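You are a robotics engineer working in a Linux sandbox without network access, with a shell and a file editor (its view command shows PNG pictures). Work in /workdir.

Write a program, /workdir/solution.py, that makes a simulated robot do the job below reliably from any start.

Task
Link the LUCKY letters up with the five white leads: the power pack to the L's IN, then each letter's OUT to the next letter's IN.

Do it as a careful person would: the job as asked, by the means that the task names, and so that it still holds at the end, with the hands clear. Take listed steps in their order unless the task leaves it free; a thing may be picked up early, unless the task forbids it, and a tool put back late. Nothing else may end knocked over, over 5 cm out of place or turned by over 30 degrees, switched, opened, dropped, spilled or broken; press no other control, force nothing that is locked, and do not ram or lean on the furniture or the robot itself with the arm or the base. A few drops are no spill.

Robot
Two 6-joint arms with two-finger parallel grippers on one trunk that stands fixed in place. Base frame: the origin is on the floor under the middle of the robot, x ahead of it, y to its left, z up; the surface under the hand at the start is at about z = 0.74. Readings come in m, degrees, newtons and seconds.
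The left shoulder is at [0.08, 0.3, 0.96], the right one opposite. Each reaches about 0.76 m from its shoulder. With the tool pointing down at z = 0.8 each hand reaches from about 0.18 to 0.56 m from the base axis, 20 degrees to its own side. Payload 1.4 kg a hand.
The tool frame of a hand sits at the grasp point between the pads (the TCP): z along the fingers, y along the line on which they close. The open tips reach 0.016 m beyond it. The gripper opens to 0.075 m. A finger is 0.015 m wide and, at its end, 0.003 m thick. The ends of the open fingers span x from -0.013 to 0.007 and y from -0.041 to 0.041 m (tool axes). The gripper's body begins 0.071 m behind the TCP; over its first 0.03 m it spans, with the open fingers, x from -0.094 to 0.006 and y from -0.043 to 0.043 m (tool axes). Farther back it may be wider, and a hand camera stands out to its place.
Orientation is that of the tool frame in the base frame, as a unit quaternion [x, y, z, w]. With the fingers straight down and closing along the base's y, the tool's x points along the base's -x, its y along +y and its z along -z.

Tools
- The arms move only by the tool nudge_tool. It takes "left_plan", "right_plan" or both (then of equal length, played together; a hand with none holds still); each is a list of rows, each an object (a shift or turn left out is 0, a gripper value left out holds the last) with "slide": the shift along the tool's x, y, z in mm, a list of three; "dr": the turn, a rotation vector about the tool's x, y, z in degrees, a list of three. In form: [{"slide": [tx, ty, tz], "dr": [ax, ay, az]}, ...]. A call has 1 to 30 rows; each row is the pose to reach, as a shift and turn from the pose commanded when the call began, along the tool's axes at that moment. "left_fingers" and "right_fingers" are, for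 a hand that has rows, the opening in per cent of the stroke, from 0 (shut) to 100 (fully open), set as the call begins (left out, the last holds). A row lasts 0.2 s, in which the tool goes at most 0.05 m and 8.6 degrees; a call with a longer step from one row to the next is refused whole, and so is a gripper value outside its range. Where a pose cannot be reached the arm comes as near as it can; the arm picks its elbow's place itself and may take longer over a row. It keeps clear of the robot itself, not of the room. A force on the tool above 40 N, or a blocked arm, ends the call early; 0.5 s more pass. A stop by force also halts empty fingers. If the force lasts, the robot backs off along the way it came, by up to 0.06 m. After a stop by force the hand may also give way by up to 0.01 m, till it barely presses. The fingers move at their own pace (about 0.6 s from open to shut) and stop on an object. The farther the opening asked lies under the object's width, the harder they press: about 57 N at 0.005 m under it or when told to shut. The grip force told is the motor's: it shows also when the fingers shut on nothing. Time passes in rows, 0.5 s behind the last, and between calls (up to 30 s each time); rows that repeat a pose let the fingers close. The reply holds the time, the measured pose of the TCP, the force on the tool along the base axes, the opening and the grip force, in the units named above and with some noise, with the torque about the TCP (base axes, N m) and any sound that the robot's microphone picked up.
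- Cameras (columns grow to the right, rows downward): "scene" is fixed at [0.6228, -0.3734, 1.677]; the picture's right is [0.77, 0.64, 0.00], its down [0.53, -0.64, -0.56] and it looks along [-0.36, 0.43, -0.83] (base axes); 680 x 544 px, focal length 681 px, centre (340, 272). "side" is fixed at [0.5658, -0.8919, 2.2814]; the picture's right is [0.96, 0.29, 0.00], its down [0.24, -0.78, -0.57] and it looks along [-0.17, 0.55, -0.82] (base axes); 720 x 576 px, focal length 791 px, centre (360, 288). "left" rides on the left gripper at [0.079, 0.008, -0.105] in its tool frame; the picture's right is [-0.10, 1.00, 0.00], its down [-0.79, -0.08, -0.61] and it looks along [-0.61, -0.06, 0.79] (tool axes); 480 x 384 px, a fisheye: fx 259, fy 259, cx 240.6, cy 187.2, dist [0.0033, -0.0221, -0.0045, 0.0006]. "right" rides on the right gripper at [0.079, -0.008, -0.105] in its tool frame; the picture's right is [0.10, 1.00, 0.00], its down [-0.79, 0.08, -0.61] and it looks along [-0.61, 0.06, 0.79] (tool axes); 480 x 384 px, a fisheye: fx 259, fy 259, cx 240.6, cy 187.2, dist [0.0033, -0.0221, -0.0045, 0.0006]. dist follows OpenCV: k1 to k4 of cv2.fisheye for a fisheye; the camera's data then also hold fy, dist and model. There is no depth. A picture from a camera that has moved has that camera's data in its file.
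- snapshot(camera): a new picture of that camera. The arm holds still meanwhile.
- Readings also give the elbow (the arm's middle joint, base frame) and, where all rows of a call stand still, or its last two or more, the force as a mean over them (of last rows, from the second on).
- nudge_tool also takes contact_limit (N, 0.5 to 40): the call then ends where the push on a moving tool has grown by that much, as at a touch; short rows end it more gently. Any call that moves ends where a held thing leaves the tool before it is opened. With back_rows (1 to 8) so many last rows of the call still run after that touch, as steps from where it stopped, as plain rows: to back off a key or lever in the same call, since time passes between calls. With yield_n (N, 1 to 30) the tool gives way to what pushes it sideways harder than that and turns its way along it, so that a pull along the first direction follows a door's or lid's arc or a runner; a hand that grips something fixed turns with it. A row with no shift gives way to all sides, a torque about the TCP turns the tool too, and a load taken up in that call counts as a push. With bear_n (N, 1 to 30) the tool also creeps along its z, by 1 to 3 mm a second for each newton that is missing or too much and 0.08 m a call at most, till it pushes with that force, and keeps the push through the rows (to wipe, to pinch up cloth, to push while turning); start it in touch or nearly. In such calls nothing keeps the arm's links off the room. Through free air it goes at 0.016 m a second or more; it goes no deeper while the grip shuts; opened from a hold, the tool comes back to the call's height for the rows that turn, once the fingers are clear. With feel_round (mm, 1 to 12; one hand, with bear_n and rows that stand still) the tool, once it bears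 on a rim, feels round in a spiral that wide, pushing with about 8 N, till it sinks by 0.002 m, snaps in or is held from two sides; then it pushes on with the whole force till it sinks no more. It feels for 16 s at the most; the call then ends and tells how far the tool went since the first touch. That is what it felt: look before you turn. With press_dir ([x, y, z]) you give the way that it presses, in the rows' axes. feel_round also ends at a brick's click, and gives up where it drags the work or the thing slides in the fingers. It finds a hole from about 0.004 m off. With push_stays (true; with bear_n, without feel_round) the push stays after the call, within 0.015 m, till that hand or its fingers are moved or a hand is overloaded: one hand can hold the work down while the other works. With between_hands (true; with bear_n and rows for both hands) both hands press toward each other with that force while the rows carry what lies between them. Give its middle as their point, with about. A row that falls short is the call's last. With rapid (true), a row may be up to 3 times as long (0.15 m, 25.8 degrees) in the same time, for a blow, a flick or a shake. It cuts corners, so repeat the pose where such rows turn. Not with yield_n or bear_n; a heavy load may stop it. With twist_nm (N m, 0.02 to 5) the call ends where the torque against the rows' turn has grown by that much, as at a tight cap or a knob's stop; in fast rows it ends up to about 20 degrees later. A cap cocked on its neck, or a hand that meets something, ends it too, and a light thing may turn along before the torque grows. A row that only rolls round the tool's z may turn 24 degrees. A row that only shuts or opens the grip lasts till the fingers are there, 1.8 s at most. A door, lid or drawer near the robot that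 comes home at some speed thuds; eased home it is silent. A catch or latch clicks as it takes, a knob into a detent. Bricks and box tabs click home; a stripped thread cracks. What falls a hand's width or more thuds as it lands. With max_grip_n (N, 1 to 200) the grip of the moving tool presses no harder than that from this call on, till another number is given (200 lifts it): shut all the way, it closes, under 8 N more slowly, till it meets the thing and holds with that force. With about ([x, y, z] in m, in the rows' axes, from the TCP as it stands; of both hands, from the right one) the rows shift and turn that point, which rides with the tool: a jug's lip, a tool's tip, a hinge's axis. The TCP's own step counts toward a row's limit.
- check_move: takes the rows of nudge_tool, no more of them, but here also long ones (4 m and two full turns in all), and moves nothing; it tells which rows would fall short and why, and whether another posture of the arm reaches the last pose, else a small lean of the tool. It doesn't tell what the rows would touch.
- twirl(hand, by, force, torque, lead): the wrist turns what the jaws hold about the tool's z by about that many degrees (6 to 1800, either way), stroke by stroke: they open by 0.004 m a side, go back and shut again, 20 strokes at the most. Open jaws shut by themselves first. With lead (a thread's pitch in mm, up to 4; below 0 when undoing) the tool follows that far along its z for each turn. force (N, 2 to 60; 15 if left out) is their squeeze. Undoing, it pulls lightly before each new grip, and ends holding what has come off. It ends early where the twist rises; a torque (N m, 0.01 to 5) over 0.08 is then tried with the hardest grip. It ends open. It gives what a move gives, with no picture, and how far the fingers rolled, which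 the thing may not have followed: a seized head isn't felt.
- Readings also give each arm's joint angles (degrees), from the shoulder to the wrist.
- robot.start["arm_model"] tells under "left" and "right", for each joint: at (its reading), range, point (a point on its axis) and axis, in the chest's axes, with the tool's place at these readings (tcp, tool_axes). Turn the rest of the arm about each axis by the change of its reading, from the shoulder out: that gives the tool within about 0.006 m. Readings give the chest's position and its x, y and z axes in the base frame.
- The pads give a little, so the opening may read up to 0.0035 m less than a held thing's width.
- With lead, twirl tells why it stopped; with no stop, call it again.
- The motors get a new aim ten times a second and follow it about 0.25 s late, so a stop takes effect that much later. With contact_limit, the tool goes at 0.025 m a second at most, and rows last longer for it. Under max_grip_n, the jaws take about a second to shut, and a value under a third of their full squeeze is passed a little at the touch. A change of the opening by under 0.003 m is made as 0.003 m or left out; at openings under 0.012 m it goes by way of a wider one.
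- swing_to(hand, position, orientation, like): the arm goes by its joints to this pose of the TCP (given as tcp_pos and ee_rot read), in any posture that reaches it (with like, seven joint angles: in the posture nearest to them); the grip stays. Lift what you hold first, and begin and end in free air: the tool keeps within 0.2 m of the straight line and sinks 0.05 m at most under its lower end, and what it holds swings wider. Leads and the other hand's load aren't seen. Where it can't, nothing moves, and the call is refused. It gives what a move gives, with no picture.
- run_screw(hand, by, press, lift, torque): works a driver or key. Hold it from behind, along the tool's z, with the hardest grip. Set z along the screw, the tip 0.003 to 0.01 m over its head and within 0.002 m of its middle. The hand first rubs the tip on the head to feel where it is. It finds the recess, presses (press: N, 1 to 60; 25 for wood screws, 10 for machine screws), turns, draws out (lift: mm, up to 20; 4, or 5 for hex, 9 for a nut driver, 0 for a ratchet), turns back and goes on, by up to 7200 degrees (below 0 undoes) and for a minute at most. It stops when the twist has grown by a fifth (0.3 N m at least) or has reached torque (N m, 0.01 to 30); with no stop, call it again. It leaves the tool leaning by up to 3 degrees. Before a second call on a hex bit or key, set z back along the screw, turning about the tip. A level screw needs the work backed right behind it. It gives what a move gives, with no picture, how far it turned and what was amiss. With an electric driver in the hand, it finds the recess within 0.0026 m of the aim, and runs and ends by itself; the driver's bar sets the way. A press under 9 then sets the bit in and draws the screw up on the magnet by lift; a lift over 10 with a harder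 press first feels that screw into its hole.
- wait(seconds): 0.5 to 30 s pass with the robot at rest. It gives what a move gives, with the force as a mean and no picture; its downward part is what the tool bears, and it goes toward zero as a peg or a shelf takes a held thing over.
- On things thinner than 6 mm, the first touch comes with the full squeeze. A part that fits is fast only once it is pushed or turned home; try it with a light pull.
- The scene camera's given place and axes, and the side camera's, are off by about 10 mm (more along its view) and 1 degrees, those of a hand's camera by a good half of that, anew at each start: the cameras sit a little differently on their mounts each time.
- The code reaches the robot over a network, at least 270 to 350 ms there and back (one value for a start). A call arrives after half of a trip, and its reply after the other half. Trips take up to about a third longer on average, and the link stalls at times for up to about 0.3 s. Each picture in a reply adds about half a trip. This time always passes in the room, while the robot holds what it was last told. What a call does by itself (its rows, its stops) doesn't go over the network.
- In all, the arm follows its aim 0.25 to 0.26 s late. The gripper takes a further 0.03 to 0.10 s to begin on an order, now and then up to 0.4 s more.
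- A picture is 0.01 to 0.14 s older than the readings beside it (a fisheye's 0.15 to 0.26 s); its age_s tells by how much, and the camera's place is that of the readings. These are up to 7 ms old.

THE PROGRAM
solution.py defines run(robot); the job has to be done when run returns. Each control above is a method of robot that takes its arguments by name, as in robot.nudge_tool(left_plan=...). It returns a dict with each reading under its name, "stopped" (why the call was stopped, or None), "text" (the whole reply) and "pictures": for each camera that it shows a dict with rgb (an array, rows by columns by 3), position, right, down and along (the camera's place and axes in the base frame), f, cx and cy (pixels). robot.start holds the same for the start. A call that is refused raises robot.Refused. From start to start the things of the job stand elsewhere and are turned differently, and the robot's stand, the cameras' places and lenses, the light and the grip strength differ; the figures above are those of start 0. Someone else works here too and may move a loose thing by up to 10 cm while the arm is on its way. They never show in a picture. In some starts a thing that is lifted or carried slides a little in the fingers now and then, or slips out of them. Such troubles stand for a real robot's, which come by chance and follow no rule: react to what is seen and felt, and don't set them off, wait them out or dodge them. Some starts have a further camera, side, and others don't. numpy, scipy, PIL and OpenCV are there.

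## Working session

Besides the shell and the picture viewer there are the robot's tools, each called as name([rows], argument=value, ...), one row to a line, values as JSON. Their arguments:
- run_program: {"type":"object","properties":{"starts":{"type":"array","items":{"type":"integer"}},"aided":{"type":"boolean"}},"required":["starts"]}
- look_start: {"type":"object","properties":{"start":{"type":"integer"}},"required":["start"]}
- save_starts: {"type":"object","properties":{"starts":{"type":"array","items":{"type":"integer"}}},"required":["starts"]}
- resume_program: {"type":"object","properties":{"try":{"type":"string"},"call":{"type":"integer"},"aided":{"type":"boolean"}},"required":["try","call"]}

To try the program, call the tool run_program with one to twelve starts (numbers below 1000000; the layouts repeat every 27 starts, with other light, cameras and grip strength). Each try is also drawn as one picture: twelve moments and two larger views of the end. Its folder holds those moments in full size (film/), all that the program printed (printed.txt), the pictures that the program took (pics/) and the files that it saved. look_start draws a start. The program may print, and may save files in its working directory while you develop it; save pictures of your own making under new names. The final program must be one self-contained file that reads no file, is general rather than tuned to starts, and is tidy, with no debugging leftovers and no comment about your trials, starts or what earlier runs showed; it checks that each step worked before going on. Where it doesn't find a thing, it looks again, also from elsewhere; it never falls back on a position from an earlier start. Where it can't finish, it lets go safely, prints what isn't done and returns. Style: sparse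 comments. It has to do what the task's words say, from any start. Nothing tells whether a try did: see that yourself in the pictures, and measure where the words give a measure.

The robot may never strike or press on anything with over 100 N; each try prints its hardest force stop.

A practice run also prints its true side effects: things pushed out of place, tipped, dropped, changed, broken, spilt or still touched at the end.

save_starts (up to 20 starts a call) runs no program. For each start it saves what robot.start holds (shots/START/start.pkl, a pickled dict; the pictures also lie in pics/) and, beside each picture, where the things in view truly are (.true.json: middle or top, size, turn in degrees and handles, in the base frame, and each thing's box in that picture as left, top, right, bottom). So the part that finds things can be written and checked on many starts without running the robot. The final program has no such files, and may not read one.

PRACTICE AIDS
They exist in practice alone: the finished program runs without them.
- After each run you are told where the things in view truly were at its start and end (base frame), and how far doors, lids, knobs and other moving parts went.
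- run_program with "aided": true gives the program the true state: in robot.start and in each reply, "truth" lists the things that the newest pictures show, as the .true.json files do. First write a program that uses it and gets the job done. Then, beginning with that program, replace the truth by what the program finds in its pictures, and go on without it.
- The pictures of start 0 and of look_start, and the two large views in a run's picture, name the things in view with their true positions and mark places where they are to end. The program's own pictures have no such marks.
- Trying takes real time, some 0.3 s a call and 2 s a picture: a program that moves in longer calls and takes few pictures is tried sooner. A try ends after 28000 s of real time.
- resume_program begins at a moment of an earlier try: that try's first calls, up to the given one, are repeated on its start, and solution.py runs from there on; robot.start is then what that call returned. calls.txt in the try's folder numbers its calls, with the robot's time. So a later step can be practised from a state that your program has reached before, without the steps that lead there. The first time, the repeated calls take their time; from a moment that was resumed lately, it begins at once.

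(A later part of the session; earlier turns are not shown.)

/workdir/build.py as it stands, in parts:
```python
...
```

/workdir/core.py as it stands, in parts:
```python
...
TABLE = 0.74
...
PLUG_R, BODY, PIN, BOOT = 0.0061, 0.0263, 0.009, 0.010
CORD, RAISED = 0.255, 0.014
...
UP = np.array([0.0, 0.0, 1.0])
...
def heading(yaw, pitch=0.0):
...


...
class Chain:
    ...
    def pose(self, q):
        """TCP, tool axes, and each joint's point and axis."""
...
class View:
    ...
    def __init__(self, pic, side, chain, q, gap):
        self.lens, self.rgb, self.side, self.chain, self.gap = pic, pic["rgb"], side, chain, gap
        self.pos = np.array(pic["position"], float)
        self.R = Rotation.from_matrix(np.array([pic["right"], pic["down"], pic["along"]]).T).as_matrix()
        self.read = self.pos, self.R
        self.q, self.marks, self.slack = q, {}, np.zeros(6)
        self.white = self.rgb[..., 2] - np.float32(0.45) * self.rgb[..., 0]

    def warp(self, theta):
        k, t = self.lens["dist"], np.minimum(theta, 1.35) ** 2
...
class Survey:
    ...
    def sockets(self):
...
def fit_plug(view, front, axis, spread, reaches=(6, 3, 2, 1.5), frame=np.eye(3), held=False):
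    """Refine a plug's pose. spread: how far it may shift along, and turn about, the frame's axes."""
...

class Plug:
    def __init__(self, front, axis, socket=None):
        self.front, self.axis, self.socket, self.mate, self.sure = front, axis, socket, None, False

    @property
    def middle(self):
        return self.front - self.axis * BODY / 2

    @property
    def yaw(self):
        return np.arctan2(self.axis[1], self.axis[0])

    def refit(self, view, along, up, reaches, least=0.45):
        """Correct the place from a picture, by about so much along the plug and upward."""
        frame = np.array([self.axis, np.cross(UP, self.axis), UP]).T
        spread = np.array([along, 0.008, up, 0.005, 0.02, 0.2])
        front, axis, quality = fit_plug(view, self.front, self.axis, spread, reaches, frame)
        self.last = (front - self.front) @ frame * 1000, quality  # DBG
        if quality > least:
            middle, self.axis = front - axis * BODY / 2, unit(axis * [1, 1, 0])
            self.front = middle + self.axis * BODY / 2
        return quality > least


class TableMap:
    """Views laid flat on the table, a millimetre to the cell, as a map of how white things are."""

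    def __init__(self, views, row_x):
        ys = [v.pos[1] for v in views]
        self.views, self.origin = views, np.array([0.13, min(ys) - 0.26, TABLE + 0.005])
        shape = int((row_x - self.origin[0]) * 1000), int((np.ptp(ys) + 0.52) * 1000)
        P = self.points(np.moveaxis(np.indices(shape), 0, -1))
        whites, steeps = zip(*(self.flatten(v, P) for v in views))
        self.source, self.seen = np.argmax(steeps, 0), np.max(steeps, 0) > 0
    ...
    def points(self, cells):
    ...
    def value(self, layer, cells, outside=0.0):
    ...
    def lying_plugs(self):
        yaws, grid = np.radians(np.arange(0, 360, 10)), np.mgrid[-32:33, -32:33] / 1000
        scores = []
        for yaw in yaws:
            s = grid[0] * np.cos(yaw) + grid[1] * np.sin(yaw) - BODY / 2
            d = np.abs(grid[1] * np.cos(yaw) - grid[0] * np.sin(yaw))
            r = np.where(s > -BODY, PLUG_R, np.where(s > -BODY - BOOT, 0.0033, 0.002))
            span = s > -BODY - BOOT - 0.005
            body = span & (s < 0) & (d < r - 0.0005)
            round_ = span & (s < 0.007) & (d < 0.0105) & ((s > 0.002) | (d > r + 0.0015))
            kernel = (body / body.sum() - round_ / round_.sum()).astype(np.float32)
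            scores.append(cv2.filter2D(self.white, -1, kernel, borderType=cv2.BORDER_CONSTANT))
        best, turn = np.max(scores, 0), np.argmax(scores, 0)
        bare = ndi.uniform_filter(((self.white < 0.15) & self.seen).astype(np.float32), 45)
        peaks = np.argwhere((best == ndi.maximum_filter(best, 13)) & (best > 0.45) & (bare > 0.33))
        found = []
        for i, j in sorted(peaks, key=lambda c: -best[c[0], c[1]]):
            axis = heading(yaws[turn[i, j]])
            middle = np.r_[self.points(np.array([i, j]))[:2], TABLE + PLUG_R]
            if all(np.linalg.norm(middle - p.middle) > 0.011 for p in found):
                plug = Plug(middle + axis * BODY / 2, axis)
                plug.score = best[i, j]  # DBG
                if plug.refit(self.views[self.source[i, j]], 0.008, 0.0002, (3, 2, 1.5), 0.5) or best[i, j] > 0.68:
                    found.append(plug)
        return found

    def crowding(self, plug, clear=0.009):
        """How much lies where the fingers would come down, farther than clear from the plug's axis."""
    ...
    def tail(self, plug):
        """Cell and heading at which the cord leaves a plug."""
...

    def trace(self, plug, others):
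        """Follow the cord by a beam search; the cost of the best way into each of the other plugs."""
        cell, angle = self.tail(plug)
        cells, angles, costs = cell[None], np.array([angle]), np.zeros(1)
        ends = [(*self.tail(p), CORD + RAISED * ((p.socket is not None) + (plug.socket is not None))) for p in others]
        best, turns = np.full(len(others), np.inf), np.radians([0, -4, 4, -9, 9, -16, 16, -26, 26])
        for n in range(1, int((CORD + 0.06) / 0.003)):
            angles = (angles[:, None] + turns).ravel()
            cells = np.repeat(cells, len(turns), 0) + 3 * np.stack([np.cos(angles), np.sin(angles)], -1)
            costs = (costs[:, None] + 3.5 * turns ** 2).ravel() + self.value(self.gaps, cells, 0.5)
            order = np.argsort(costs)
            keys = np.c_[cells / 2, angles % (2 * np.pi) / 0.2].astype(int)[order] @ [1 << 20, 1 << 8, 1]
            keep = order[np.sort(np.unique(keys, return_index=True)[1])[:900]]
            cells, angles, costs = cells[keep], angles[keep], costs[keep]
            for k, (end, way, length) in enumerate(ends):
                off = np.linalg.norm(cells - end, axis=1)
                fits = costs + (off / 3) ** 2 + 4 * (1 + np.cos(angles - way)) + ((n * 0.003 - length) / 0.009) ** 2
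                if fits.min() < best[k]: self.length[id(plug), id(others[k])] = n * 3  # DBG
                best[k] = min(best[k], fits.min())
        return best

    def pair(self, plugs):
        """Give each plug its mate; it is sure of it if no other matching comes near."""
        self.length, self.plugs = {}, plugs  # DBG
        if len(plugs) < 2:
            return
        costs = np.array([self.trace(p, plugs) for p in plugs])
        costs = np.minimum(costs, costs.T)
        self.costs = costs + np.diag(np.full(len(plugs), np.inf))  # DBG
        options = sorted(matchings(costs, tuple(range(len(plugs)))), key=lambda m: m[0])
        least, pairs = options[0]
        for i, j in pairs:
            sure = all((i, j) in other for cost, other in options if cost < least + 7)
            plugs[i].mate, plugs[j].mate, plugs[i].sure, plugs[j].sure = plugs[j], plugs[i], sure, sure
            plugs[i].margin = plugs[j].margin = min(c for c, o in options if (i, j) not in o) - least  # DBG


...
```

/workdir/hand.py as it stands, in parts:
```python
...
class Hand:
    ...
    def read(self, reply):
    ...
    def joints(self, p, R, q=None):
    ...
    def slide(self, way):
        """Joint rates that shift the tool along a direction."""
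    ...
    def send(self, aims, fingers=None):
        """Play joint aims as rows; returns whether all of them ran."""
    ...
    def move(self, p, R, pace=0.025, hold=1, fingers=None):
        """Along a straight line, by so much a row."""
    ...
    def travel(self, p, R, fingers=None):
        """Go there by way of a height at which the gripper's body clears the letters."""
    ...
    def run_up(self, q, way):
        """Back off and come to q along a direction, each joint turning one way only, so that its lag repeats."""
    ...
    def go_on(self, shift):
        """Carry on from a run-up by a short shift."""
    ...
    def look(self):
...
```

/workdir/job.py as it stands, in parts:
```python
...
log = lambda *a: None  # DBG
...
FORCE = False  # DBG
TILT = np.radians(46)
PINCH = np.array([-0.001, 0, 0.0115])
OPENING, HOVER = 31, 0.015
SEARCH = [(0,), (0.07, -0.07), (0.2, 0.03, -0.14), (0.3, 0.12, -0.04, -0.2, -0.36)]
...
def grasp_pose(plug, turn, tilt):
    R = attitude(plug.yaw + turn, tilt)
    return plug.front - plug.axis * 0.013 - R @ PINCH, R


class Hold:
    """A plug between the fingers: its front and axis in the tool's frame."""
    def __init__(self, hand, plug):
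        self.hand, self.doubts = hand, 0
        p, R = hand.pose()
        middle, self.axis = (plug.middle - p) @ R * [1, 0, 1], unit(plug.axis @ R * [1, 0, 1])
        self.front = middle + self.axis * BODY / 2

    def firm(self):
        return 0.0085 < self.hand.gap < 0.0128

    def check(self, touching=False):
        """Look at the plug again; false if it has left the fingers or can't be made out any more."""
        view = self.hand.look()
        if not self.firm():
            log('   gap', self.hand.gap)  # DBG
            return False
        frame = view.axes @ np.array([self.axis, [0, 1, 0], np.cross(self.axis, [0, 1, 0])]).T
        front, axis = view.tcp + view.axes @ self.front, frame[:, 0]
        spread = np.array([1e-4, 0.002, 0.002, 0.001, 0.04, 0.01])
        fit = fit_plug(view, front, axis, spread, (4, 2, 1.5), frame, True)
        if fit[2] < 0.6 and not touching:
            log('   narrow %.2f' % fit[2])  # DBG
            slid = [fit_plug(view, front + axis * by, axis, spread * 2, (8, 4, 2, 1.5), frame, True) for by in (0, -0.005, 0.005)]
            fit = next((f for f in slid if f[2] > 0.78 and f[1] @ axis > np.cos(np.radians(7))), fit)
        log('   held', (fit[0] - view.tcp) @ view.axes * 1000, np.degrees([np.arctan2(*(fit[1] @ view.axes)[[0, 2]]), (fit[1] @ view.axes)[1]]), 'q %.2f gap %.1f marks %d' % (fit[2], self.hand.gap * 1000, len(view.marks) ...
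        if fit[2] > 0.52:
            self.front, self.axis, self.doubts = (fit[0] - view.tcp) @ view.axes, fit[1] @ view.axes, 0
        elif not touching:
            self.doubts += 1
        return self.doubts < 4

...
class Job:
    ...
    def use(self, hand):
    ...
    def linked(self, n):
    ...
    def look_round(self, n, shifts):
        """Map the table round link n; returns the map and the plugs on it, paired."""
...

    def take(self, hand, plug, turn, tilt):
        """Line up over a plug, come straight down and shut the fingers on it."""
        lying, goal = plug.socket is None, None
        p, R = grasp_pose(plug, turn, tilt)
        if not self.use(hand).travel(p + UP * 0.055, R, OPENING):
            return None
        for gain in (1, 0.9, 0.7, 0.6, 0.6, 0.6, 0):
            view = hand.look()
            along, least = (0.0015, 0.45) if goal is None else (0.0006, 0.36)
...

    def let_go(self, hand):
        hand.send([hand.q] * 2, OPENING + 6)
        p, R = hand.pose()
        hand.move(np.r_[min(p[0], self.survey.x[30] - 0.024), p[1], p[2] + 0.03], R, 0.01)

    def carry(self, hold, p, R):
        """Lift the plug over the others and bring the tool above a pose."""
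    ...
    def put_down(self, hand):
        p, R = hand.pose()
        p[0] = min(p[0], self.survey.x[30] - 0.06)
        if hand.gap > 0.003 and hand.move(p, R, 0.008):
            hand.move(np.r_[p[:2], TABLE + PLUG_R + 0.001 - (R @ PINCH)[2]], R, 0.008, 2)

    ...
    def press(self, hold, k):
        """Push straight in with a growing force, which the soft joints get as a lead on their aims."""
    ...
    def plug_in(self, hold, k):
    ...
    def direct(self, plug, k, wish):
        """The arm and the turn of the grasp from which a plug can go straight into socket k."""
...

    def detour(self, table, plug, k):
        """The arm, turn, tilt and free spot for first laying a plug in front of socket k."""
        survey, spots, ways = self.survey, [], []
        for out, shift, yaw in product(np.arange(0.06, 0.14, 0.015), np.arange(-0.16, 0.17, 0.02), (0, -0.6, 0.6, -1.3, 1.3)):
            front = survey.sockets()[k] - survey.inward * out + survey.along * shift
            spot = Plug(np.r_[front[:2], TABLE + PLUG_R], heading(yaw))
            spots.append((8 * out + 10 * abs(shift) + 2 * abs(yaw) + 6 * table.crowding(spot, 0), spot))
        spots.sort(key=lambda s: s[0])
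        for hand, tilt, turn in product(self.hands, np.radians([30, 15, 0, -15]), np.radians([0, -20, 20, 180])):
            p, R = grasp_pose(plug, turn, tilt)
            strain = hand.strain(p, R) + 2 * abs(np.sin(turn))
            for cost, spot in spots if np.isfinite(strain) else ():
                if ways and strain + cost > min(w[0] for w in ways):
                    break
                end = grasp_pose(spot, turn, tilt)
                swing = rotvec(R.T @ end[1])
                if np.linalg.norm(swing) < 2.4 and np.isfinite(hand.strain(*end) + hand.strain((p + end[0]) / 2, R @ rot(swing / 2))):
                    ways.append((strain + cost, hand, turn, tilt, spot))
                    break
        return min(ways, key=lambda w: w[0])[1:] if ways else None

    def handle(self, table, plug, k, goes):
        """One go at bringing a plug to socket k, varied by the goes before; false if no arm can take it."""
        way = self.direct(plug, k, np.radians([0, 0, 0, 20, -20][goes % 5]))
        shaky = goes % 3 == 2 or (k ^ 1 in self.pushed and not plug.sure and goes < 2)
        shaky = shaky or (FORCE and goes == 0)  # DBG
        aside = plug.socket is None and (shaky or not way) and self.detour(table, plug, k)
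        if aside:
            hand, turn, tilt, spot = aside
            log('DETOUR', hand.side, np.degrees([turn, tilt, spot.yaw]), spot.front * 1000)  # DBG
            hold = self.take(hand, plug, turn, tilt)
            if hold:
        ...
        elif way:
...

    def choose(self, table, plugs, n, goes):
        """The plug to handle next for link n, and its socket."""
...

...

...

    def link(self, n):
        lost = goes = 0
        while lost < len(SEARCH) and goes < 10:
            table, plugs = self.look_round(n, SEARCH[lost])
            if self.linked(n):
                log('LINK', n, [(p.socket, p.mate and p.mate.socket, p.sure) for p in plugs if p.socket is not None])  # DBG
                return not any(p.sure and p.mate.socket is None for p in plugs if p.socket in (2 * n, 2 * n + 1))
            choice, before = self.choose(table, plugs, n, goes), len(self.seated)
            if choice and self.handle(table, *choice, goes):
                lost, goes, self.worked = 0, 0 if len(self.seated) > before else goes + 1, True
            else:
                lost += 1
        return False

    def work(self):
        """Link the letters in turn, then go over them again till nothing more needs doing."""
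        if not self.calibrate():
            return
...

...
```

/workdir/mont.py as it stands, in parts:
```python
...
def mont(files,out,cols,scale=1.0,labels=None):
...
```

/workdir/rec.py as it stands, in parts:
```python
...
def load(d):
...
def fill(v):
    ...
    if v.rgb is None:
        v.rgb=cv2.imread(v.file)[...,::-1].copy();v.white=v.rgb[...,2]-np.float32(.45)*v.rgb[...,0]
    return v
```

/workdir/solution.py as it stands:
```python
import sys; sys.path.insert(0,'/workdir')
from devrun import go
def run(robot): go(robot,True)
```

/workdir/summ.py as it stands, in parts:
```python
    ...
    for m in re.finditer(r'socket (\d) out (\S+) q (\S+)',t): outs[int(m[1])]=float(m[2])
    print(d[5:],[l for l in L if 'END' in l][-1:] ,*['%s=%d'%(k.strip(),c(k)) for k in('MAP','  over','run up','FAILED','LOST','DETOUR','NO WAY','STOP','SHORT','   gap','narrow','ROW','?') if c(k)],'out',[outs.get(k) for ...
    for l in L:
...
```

```bash
cd /workdir && python3 mont.py v/a.png 3 .8 runs/016_start30/map{07,12,13,14,16,18}.png; sed -n '/^\[32[2-9]\]/p;/^\[3[3]\w\]/p;/^\[3[5-7]\w\]/p' runs/016_start30/out.txt | cut -c1-150; python3 - <<'EOF'
import rec,cv2
from mont import mont
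V={v.call:v for v in rec.load('runs/016_start30')['views']}
mont([V[c].file for c in V if c in(440,442,325,333,358,362)],'v/b.png',3,.9)
EOF
```

```text
[322]   socket 3 out -0.8 q 0.97 [0.32 0.16] dy -0.10
[322] MAP 12 (464,-130,-10)>2 (338,-211,18)>3 (472,-83,-11)>0 (355,-258,15)>1 (469,36,-8)>5 (475,84,-6)>4
[322] direct 5 [468.73  36.06 746.1 ] yaw -8 right turn 0 strain 1.26
[322] DETOUR left [ 0. 30.  0.] [460.96 -56.81 746.1 ]
[326]   over [-1.75 -0.86 56.71] refit [ 0.03 -0.17 -0.13] 0.875 10
[328]   over [ 5.63 -1.46 20.48] refit [-0.35  0.11 -0.06] 1.0 10
[330]   over [ 0.55  3.58 15.54] refit [ 0.08 -0.06 -0.13] 0.79817724 10
[332]   over [ 0.64  1.08 14.92] refit [-0.01 -0.05 -0.13] 0.7612974 10
[333]   down [ 5.39 -1.67  4.65] [-0.3  0.1  4.5]
[334]   down [ 7.27 -2.34  0.65] [-0.4 -0.7  5.5]
[335]   shut [ 9.09 -0.98  2.12] [-2.38 -0.   15.43] 0.0112
[351]   over [ 3.64  0.04 56.67] refit [-0.91 -0.48 -0.2 ] 0.9375 9
[353]   over [ 3.72 -1.46 19.12] refit [ 0.08  0.26 -0.11] 0.90625 8
[355]   over [ 0.56  0.7  15.16] refit [-0.11  0.01 -0.17] 0.9375 8
[356]   down [-1.63  2.38  0.2 ] [-3.2  1.4  7.3]
[357]   shut [0.67 3.91 1.33] [-7.83  0.   21.02] 0.0109
[358]    held [-8.44 -0.02 20.45] [-42.34  -0.18] q 0.94 gap 10.9 marks 8
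[362]    held [-8.86  0.04 20.05] [-43.67  -0.56] q 0.83 gap 10.9 marks 10
[362]   run up
[364]    held [-8.41  0.34 20.47] [-42.57  -0.27] q 1.00 gap 10.9 marks 9
[364]   tip [-2.1   0.94  4.71] [-7.6  5.6  2.3]
[364]   run up
[366]    held [-7.44  0.18 21.32] [-38.91  -0.37] q 0.87 gap 10.9 marks 9
[366]   tip [-1.1   0.07 -0.31] [-6.3  4.5  3.3]
[366]   tip [-1.1   0.07 -0.31] [-6.3  4.5  3.3]
[368]    held [-7.07 -0.19 21.6 ] [-36.38  -0.8 ] q 0.93 gap 10.9 marks 9
[368]   tip [-1.26 -0.26 -1.06] [-8.5  5.4  4.2]
[368]   tip [-1.26 -0.26 -1.06] [-8.5  5.4  4.2]
[368]   press 2
[370]    held [-6.68 -0.28 21.88] [-35.27  -0.82] q 0.80 gap 10.9 marks 9
[370]   tip [-0.86 -0.06 -1.77] [-6.2  3.   2.1]
[370]   press 6
[372]    held [-6.42 -0.01 22.06] [-34.91  -0.88] q 1.00 gap 10.9 marks 7
[372]   tip [ 0.06  0.03 -2.09] [-11.5   2.4   1.1]
[373]   run up
[373] FAILED 4
```

View /workdir/v/a.png

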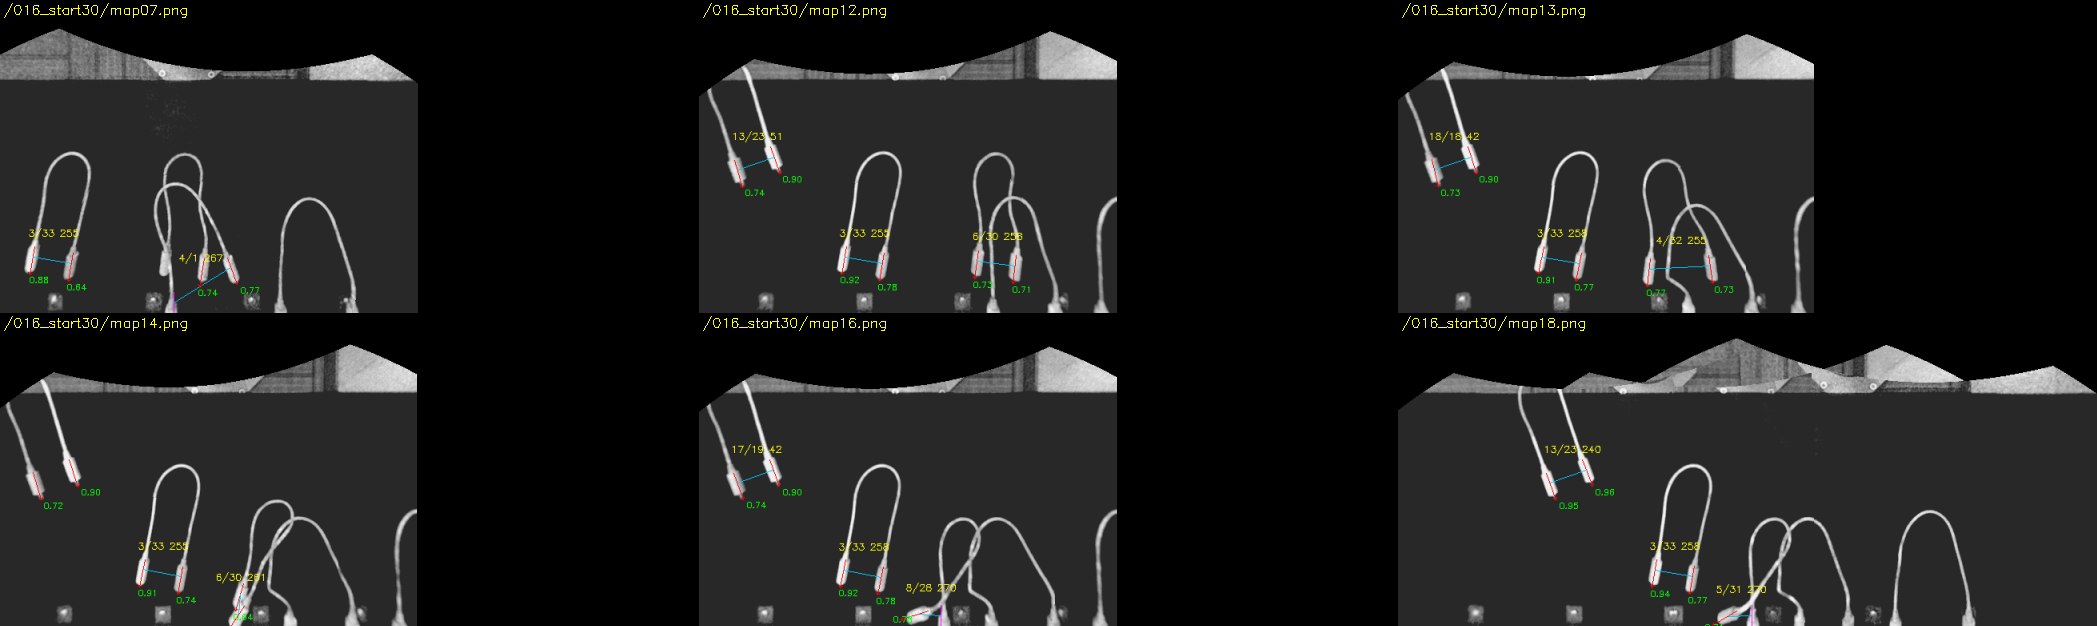

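View /workdir/v/b.png

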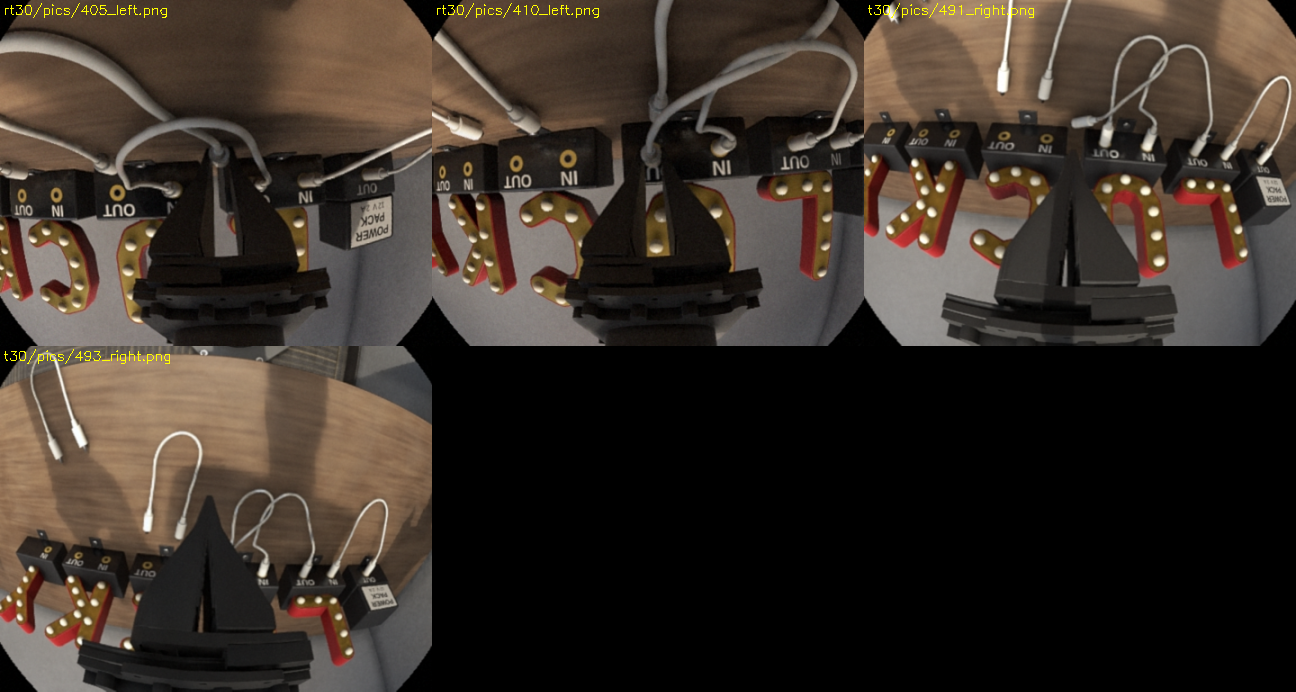

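```bash
cd /workdir && python3 - <<'EOF'
s=open('core.py').read()
s=s.replace('''class Plug:
    def __init__''','''class Plug:
    WIDTH = 0.0085, 0.0128

    def __init__''')
s=s.replace('''class TableMap:
''','''class Cord(Plug):
    """A place on a cord, to be pinched like a plug."""

    WIDTH = 0.0005, 0.0055

    def refit(self, *_):
        return True


class TableMap:
''')
old=s[s.index('    def trace(self'):s.index('    def pair(self')]
new='''    def follow(self, plug):
        """A beam search along the cord; yields the length, and cells, headings and costs, best first."""
        cell, angle = self.tail(plug)
        cells, angles, costs = cell[None], np.array([angle]), np.zeros(1)
        turns = np.radians([0, -4, 4, -9, 9, -16, 16, -26, 26])
        for length in np.arange(0.003, CORD + 0.06, 0.003):
            angles = (angles[:, None] + turns).ravel()
            cells = np.repeat(cells, len(turns), 0) + 3 * np.stack([np.cos(angles), np.sin(angles)], -1)
            costs = (costs[:, None] + 3.5 * turns ** 2).ravel() + self.value(self.gaps, cells, 0.5)
            order = np.argsort(costs)
            keys = np.c_[cells / 2, angles % (2 * np.pi) / 0.2].astype(int)[order] @ [1 << 20, 1 << 8, 1]
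            keep = order[np.sort(np.unique(keys, return_index=True)[1])[:900]]
            cells, angles, costs = cells[keep], angles[keep], costs[keep]
            yield length, cells, angles, costs

    def trace(self, plug, others):
        """The cost of the best way along the cord into each of the other plugs."""
        ends = [(*self.tail(p), CORD + RAISED * ((p.socket is not None) + (plug.socket is not None))) for p in others]
        best = np.full(len(others), np.inf)
        for length, cells, angles, costs in self.follow(plug):
            for k, (end, way, due) in enumerate(ends):
                off = np.linalg.norm(cells - end, axis=1)
                fits = costs + (off / 3) ** 2 + 4 * (1 + np.cos(angles - way)) + ((length - due) / 0.009) ** 2
                if fits.min() < best[k]: self.length[id(plug), id(others[k])] = length * 1000  # DBG
                best[k] = min(best[k], fits.min())
        return best

    def cord_grips(self, plug):
        """Places on the cord behind a plug, those near it and with room for the fingers first."""
        grips = []
        for length, cells, angles, _ in list(self.follow(plug))[3:36:3]:
            axis = -heading(angles[0])
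            grip = Cord(np.r_[self.points(cells[0])[:2], TABLE + PLUG_R] + axis * BODY / 2, axis)
            grips.append((self.crowding(grip, 0.005) + length, grip))
        return [grip for _, grip in sorted(grips, key=lambda g: g[0])]

'''
s=s.replace(old,new)
open('core.py','w').write(s)

s=open('job.py').read()
s=s.replace("self.hand, self.doubts = hand, 0","self.hand, self.width, self.doubts = hand, plug.WIDTH, 0")
s=s.replace("return 0.0085 < self.hand.gap < 0.0128","return self.width[0] < self.hand.gap < self.width[1]")
s=s.replace("plug.axis * 0.013 - R @ PINCH","plug.axis * BODY / 2 - R @ PINCH").replace("return plug.front - plug.axis * BODY / 2 - R @ PINCH, R","return plug.middle - R @ PINCH, R")
old=s[s.index('    def take(self'):s.index('    def let_go')]
new='''    def hover(self, hand, plug, turn, tilt, drift):
        """Line the fingers up just over a plug; returns the TCP's place for the grasp, or None if the plug has gone."""
        goal = None
        for gain in (1, 0.9, 0.7, 0.6, 0.6, 0.6, 0):
            view = hand.look()
            along, least = (0.0015, 0.45) if goal is None else (0.0006, 0.36)
            if plug.socket is None and not plug.refit(view, along, 0.0007, (9, 5, 3, 2, 1.5), least):
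                log('  LOST', gain, plug.last)  # DBG
                return None
            p, R = grasp_pose(plug, turn, tilt)
            aim = p + UP * HOVER - drift
            off = hand.pose()[0] - aim
            log('  over', off * 1000, 'refit', *getattr(plug, 'last', ()), len(view.marks))  # DBG
            if goal is not None and (not gain or (abs(off @ plug.axis) < 0.0015 and abs(off @ R[:, 1]) < 0.002)):
                return p
            goal = hand.joints(aim, R) if goal is None else goal - gain * hand.slide(off)
            if not hand.run_up(goal, -UP):
                return None

    def take(self, hand, plug, turn, tilt):
        """Come straight down on a plug and shut the fingers on it."""
        (p, R), drift = grasp_pose(plug, turn, tilt), np.zeros(3)
        if not self.use(hand).travel(p + UP * 0.055, R, OPENING):
            return None
        for _ in range(3):
            p = self.hover(hand, plug, turn, tilt, drift)
            if p is None:
                return None
            for least in (0, 0.0017):
                height = hand.pose()[0][2] - p[2]
                if height > least and not hand.go_on(-UP * (min(height, 0.02) + 0.0015 * (plug.socket is None))):
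                    return None
            off = hand.pose()[0] - p
            log('  down', off * 1000, hand.force)  # DBG
            if abs(off @ plug.axis) < 0.0035 and abs(off @ R[:, 1]) < 0.006:
                break
            log('  DRIFT')  # DBG
            drift += 0.8 * off * [1, 1, 0]
        hand.send([hand.q] * 2, 0)
        hold = Hold(hand, plug)
        log('  shut', (hand.pose()[0] - p) * 1000, hold.front * 1000, hand.gap)  # DBG
        return hold if hold.firm() else None

'''
s=s.replace(old,new)
s=s.replace("if hand.gap > 0.003 and hand.move","if hand.gap > 0.0005 and hand.move")
old=s[s.index('    def detour(self'):s.index('        spots.sort(')]
new='''    def detour(self, table, plug, k):
        """The arm, turn, tilt and free spot for laying a plug down in front of socket k."""
        survey, spots, ways = self.survey, [], []
        outs = np.arange(0.06, 0.14, 0.015) + 0.06 * isinstance(plug, Cord)
        shifts = np.arange(-0.09 if k % 2 else -0.015 if k else -0.06, 0.14, 0.015)
        for out, shift, yaw in product(outs, shifts, (0, -0.6, 0.6, -1.3, 1.3)):
            front = survey.sockets()[k] - survey.inward * out + survey.along * shift
            spot = Plug(np.r_[front[:2], TABLE + PLUG_R], heading(yaw))
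            spots.append((8 * out + 10 * abs(shift) + 2 * abs(yaw) + 6 * table.crowding(spot, 0), spot))
'''
s=s.replace(old,new)
old=s[s.index('    def handle(self'):s.index('    def choose(self')]
new='''    def lay_aside(self, table, plug, k, by_cord=False):
        """Move a plug into the open before socket k, by its cord if need be; false if no arm can."""
        for grip in [plug] * (not by_cord) + table.cord_grips(plug):
            way = self.detour(table, grip, k)
            if way:
                hand, turn, tilt, spot = way
                log('DETOUR', type(grip).__name__, grip.front * 1000, hand.side, np.degrees([turn, tilt, spot.yaw]), spot.front * 1000)  # DBG
                hold = self.take(hand, grip, turn, tilt)
                if hold:
                    self.carry(hold, *grasp_pose(spot, turn, tilt))
                    self.put_down(hand)
                self.let_go(hand)
                return True
        log('NO WAY')  # DBG
        return False

    def handle(self, table, plug, k, goes):
        """One go at bringing a plug to socket k, varied by the goes before; false if no arm can take it."""
        way, lying = self.direct(plug, k, np.radians([0, 0, 0, 20, -20][goes % 5])), plug.socket is None
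        doubtful = k ^ 1 in self.pushed and not plug.sure and goes < 2
        if FORCE and lying and goes == 0 and k % 2 == 0 and self.lay_aside(table, plug, k, True): return True  # DBG
        if lying and (not way or doubtful or goes % 3 == 2) and self.lay_aside(table, plug, k, goes in (3, 5, 8)):
            return True
        if not way:
            return False
        hand, turn = way
        hold = self.take(hand, plug, turn, TILT)
        if hold and not lying:
            self.press(hold, k)
        elif hold and not self.plug_in(hold, k):
            log('FAILED', k)  # DBG
            self.put_down(hand)
        self.let_go(hand)
        return True

    def make_room(self, table, plugs, n, own):
        """Move a plug of another lead from where link n's cord would come to lie over it."""
        socket, survey = self.survey.sockets()[2 * n + 1], self.survey
        strays = [p for p in plugs if p.socket is None and p.mate and p.mate.socket is None and p not in (own, own.mate)
                  and (socket - p.front) @ survey.inward < 0.175 and (p.middle - socket) @ survey.along < 0.02]
        if not strays or n == 4:
            return False
        plug = min(strays, key=lambda p: p.middle[1])
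        log('ROOM', n, plug.front * 1000)  # DBG
        return self.lay_aside(table, plug, 2 * n + 2 + int(plug.middle[1] < plug.mate.middle[1]))

'''
s=s.replace(old,new)
old=s[s.index('    def link(self'):s.index('    def work(self')]
new='''    def link(self, n):
        lost = goes = cleared = 0
        while lost < len(SEARCH) and goes < 10:
            table, plugs = self.look_round(n, SEARCH[lost])
            if self.linked(n):
                log('LINK', n, [(p.socket, p.mate and p.mate.socket, p.sure) for p in plugs if p.socket is not None])  # DBG
                return not any(p.sure and p.mate.socket is None for p in plugs if p.socket in (2 * n, 2 * n + 1))
            choice, before = self.choose(table, plugs, n, goes), len(self.seated)
            if choice and cleared < 4 and self.make_room(table, plugs, n, choice[0]):
                cleared += 1
            elif choice and self.handle(table, *choice, goes):
                lost, goes, self.worked = 0, 0 if len(self.seated) > before else goes + 1, True
            else:
                lost += 1
        return False

'''
s=s.replace(old,new)
open('job.py','w').write(s)
EOF
sed -i "s/'narrow','ROW'/'narrow','DRIFT','ROOM','Cord','ROW'/" summ.py
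python3 -c "import devrun" && python3 - <<'EOF'
import json,glob,numpy as np
print(json.load(open(glob.glob('/workdir/shots/3/pics/*scene*.true.json')[0]))[:2] if glob.glob('/workdir/shots/3/pics/*scene*.true.json') else glob.glob('/workdir/shots/3/*'))
EOF
```

```text
Traceback (most recent call last):
  File "<stdin>", line 2, in <module>
KeyError: slice(None, 2, None)
```

run_program(starts=[49])

```text
start 49: the program ran to its end; ended at 1091 s after 663 calls; force stops 0; side effects: none; picture: runs/017_start49/film.png
truly, at the start (base frame, m): link lead middle [0.265, 0.191, 0.743]; barrel plug middle [0.35, 0.206, 0.746], turned -96.0 degrees; barrel plug middle [0.345, 0.158, 0.746], turned -96.0 degrees; link lead middle [0.365, 0.115, 0.743]; barrel plug middle [0.45, 0.098, 0.746], turned -120.0 degrees; barrel plug middle [0.426, 0.056, 0.746], turned -120.0 degrees; link lead middle [0.305, -0.071, 0.743]; barrel plug middle [0.366, -0.01, 0.746], turned -61.0 degrees; barrel plug middle [0.39, -0.052, 0.746], turned -61.0 degrees; link lead middle [0.34, -0.159, 0.743]; barrel plug middle [0.411, -0.11, 0.746], turned -71.0 degrees; barrel plug middle [0.427, -0.155, 0.746], turned -71.0 degrees; link lead middle [0.31, -0.236, 0.743]; barrel plug middle [0.396, -0.23, 0.746], turned -102.0 degrees; barrel plug middle [0.386, -0.277, 0.746], turned -102.0 degrees; peg board middle [0.375, -0.575, 0.856], turned 0.0 degrees
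truly, at the end (base frame, m): link lead middle [0.381, 0.211, 0.753]; barrel plug middle [0.461, 0.255, 0.766], turned -90.0 degrees; barrel plug middle [0.461, 0.172, 0.765], turned -90.0 degrees; link lead middle [0.381, 0.078, 0.754]; barrel plug middle [0.461, 0.118, 0.766], turned -90.0 degrees; barrel plug middle [0.461, 0.047, 0.766], turned -90.0 degrees; link lead middle [0.38, -0.042, 0.754]; barrel plug middle [0.461, -0.007, 0.766], turned -90.0 degrees; barrel plug middle [0.461, -0.078, 0.766], turned -90.0 degrees; link lead middle [0.38, -0.167, 0.754]; barrel plug middle [0.461, -0.132, 0.766], turned -90.0 degrees; barrel plug middle [0.461, -0.203, 0.766], turned -90.0 degrees; link lead middle [0.38, -0.295, 0.754]; barrel plug middle [0.461, -0.257, 0.766], turned -90.0 degrees; barrel plug middle [0.461, -0.328, 0.766], turned -90.0 degrees; peg board middle [0.375, -0.575, 0.856], turned 0.0 degrees
```

```bash
cd /workdir && python3 summ.py 017; grep -h "MAP\|FAILED\|LOST\|DETOUR\|NO WAY\|STOP\|SHORT\|shut\|ROOM" runs/017*/out.txt | cut -c1-170 | head -40; python3 build.py dev
```

```text
017_start49 ['[663] END 10 1133 s'] MAP=28 over=63 run up=15 FAILED=1 DETOUR=7 DRIFT=2 Cord=6 ?=1 out [-0.6, 0.0, -0.5, -0.4, -0.3, -0.3, -0.6, -0.4, -0.7, -0.5]
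[38] MAP 0 (357,207,-6)>2 (374,-4,29) (352,159,-6)>0 (435,48,-30)>4 (454,93,-30)>3
[38] DETOUR Cord [322.47 210.56 746.1 ] left [0. 0. 0.] [348.15 257.38 746.1 ]
[45]   shut [-2.97  0.92 -1.46] [-17.23   0.     9.99] 0.001
[56] MAP 1 (374,-5,22) (353,158,-7)>3 (431,51,-29)>4 (384,263,4)>1 (454,93,-30)>2
[65]   shut [-1.16  1.33  1.03] [-10.29   0.    22.53] 0.0107
[94] MAP 2 S1(467,175,0)>3? (374,-5,22) (439,37,-54)>4? (384,272,48)>0? (469,84,-52)>2? (172,307,-89)
[94] DETOUR Cord [361.19 246.53 746.1 ] left [0. 0. 0.] [348.15 257.38 746.1 ]
[101]   shut [-2.16 -0.29 -0.34] [-15.81   0.    11.16] 0.0013
[112] MAP 3 S1(468,175,0)>2 (374,-4,28) (375,278,36)>0 (438,37,-54)>4 (469,83,-52)>3
[121]   shut [0.01 1.4  0.82] [-9.    0.   20.92] 0.0109
[152] MAP 4 S0(469,258,0)>1 S1(468,174,0)>0 (374,-5,22) (469,83,-52)
[156] MAP 5 (372,-2,28)>1 (396,-45,25)>0 (419,-106,14)>3 (433,-149,19)>2 (439,37,-54)>5 (469,83,-54)>4 (171,215,-90)
[165]   shut [-2.66 -1.23  0.55] [-10.24   0.    21.68] 0.0107
[196] MAP 6 S3(469,49,0)>5 (373,-1,29)>2 (396,-45,27)>1 (418,-104,20)>4 (433,-149,19)>3 (467,87,-12)>0
[196] DETOUR Cord [433.62  93.34 746.1 ] left [ 0. 30.  0.] [348.27 120.38 746.1 ]
[205]   shut [0.01 0.96 0.05] [-12.63  -0.    18.24] 0.0016
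[216] MAP 7 S3(469,49,0)>3 (373,-1,29)>2 (396,-44,26)>1 (373,153,33)>0 (420,-105,21)>5 (435,-151,22)>4 (172,216,-90)
[227]   shut [1.85 0.17 0.65] [-8.55  0.   20.23] 0.0109
[258] MAP 8 S2(469,120,0)>1 S3(469,49,0)>0 (373,-2,27)>3 (396,-45,25)>2 (419,-106,20)>5 (435,-151,22)>4 (172,214,-90)
[263] MAP 9 (417,-103,19)>2 (372,0,29)>3 (433,-148,18)>0 (395,-42,30)>1 (403,-230,-11)>5 (393,-278,-13)>4
[263] DETOUR Cord [341.6  -17.26 746.1 ] right [ 0. 30.  0.] [333.37  -4.63 746.1 ]
[270]   shut [-0.74 -0.04 -0.25] [-13.06  -0.    18.21] 0.0008
[279] MAP 10 (418,-103,18)>1 (433,-149,19)>0 (377,4,15)>3 (395,-45,12)>2 (403,-230,-12)>5 (393,-277,-11)>4
[286]   shut [-0.96 -0.35  0.62] [-10.46   0.    22.09] 0.0107
[316] MAP 11 S4(469,-5,0)>3 (418,-103,19)>2 (433,-149,18)>1 (420,-70,-22)>0 (393,-277,-11)>5 (403,-230,-10)>4
[327]   shut [1.32 0.68 0.6 ] [-8.97 -0.   20.71] 0.0109
[357] MAP 12 S4(469,-5,0)>1 S5(469,-76,0)>0 (418,-103,19)>3 (433,-148,19)>2 (403,-230,-12)>5 (394,-279,-15)>4
[361] MAP 13 (403,-230,-12)>3 (433,-149,19)>2 (418,-103,19)>1 (394,-278,-13)>0
[361] DETOUR Cord [ 384.94 -114.32  746.1 ] right [ 0. 15.  0.] [ 333.47 -114.63  746.1 ]
[370]   shut [ 0.55 -1.64 -1.21] [-13.98   0.    13.77] 0.0016
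[381] MAP 14 (403,-230,-12)>3 (371,-111,12)>2 (406,-150,15)>1 (394,-277,-12)>0
[390]   shut [-0.35  0.4   0.27] [-10.22  -0.    21.28] 0.0109
[399] FAILED 6
[408] MAP 15 (403,-230,-12)>3 (431,-160,9)>2 (428,-134,-1)>1 (394,-277,-12)>0
[408] DETOUR Plug [ 431.16 -160.46  746.09] right [ 0. 30.  0.] [ 408.54 -200.57  746.1 ]
[417]   shut [ 0.23 -2.12 -1.11] [-13.02   0.    17.14] 0.0109
[428] MAP 16 (403,-230,-12)>3 (407,-201,-5)>2 (427,-134,1)>1 (394,-277,-12)>0
[441]   shut [-0.86 -1.13  0.07] [-11.09   0.    21.78] 0.0109
[472] MAP 17 S6(469,-129,0)>2 (403,-230,-12)>3 (416,-212,-27)>0 (394,-277,-12)>1
[481]   shut [0.23 1.01 0.22] [-10.21   0.    21.27] 0.0109
```

```bash
cd /workdir && sed -n '/^\[39[0-9]\]/p' runs/017_start49/out.txt | cut -c1-150; grep -B2 -A4 DRIFT runs/017_start49/out.txt | cut -c1-120; python3 hv.py 017:49:391 395 397 399
```

```text
[390]   shut [-0.35  0.4   0.27] [-10.22  -0.    21.28] 0.0109
[391]    held [-10.34  -0.09  21.16] [-44.01  -0.1 ] q 0.89 gap 10.9 marks 6
[395]    held [-11.39   0.86  20.12] [-44.03  -0.15] q 0.98 gap 11.2 marks 7
[395]   run up
[397]    held [-11.62  -0.03  19.8 ] [-49.68   0.18] q 0.82 gap 11.2 marks 6
[397]   tip [-5.13 -1.4   1.35] [-5.3 -1.   2.1]
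[397]   run up
[399]    held [-12.41  -0.19  18.84] [-52.14   0.1 ] q 0.86 gap 11.2 marks 6
[399]   tip [-5.87  0.51  1.7 ] [-5.3 -1.2  2.6]
[399]   run up
[399] FAILED 6
[566]   over [ 1.41 -0.43  1.51] refit 1
[568]   down [17.5   3.05  5.47] [-4.3 -0.6 10.7]
[568]   DRIFT
[569]   over [32.83  5.01 -8.64] refit 1
[571]   over [-2.6   0.36 -2.27] refit 0
[573]   over [-1.67 -0.32 -0.48] refit 0
[575]   over [ 0.93 -1.32 -0.35] refit 0
[576]   down [-12.88  -3.51  -0.92] [0.1 0.3 3.4]
[576]   DRIFT
[577]   over [ -9.19  -3.87 -15.92] refit 0
[579]   over [-0.48 -0.14 -1.07] refit 0
[580]   down [-4.08  0.28 -1.25] [1.2 0.3 3.6]
[581]   shut [-4.28 -0.01 -1.34] [-17.47   0.    10.21] 0.0013
```

View /workdir/v/a.png

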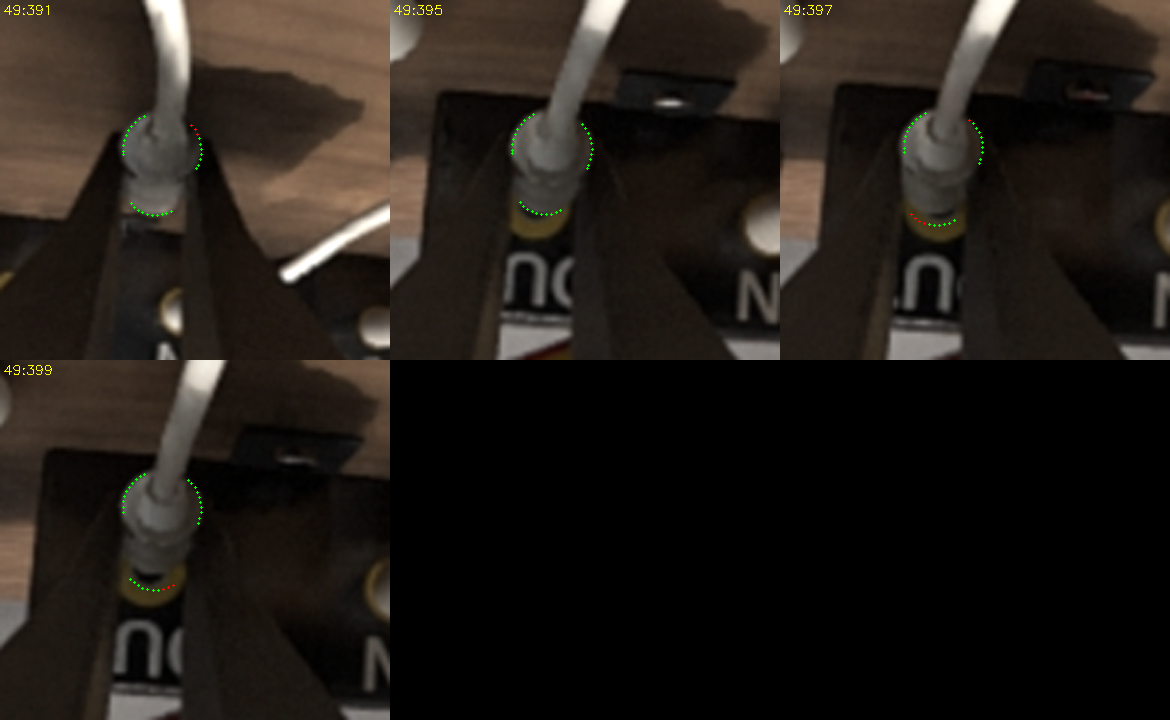

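```bash
cd /workdir && python3 - <<'EOF'
s=open('core.py').read()
s=s.replace('''        self.white = self.rgb[..., 2] - np.float32(0.45) * self.rgb[..., 0]
''','''        white = self.rgb[..., 2] - np.float32(0.45) * self.rgb[..., 0]
        self.white = np.maximum(white, white / 4)
''')
s=s.replace("WIDTH = 0.0005, 0.0055","WIDTH = -0.001, 0.005")
s=s.replace("            if all(np.linalg.norm(middle - p.middle) > 0.011 for p in found):","            if len(best) - i < 285 and all(np.linalg.norm(middle - p.middle) > 0.011 for p in found):")
open('core.py','w').write(s)
s=open('rec.py').read()
s=s.replace("v.white=v.rgb[...,2]-np.float32(.45)*v.rgb[...,0]","w=v.rgb[...,2]-np.float32(.45)*v.rgb[...,0];v.white=np.maximum(w,w/4)")
open('rec.py','w').write(s)
s=open('job.py').read()
s=s.replace('''        fit = fit_plug(view, front, axis, spread, (4, 2, 1.5), frame, True)
''','''        fit = fit_plug(view, front, axis, spread, (2, 1.5), frame, True)
        if fit[2] < 0.8:
            wider = fit_plug(view, front, axis, spread, (4, 2, 1.5), frame, True)
            fit = wider if wider[2] > fit[2] + 0.1 else fit
''')
s=s.replace("if hand.gap > 0.0005 and hand.move(p, R, 0.008):","if hand.move(p, R, 0.008):")
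open('job.py','w').write(s)
EOF
python3 -c "import devrun"; cat solution.py
```

```text
import sys; sys.path.insert(0,'/workdir')
from devrun import go
def run(robot): go(robot)
```

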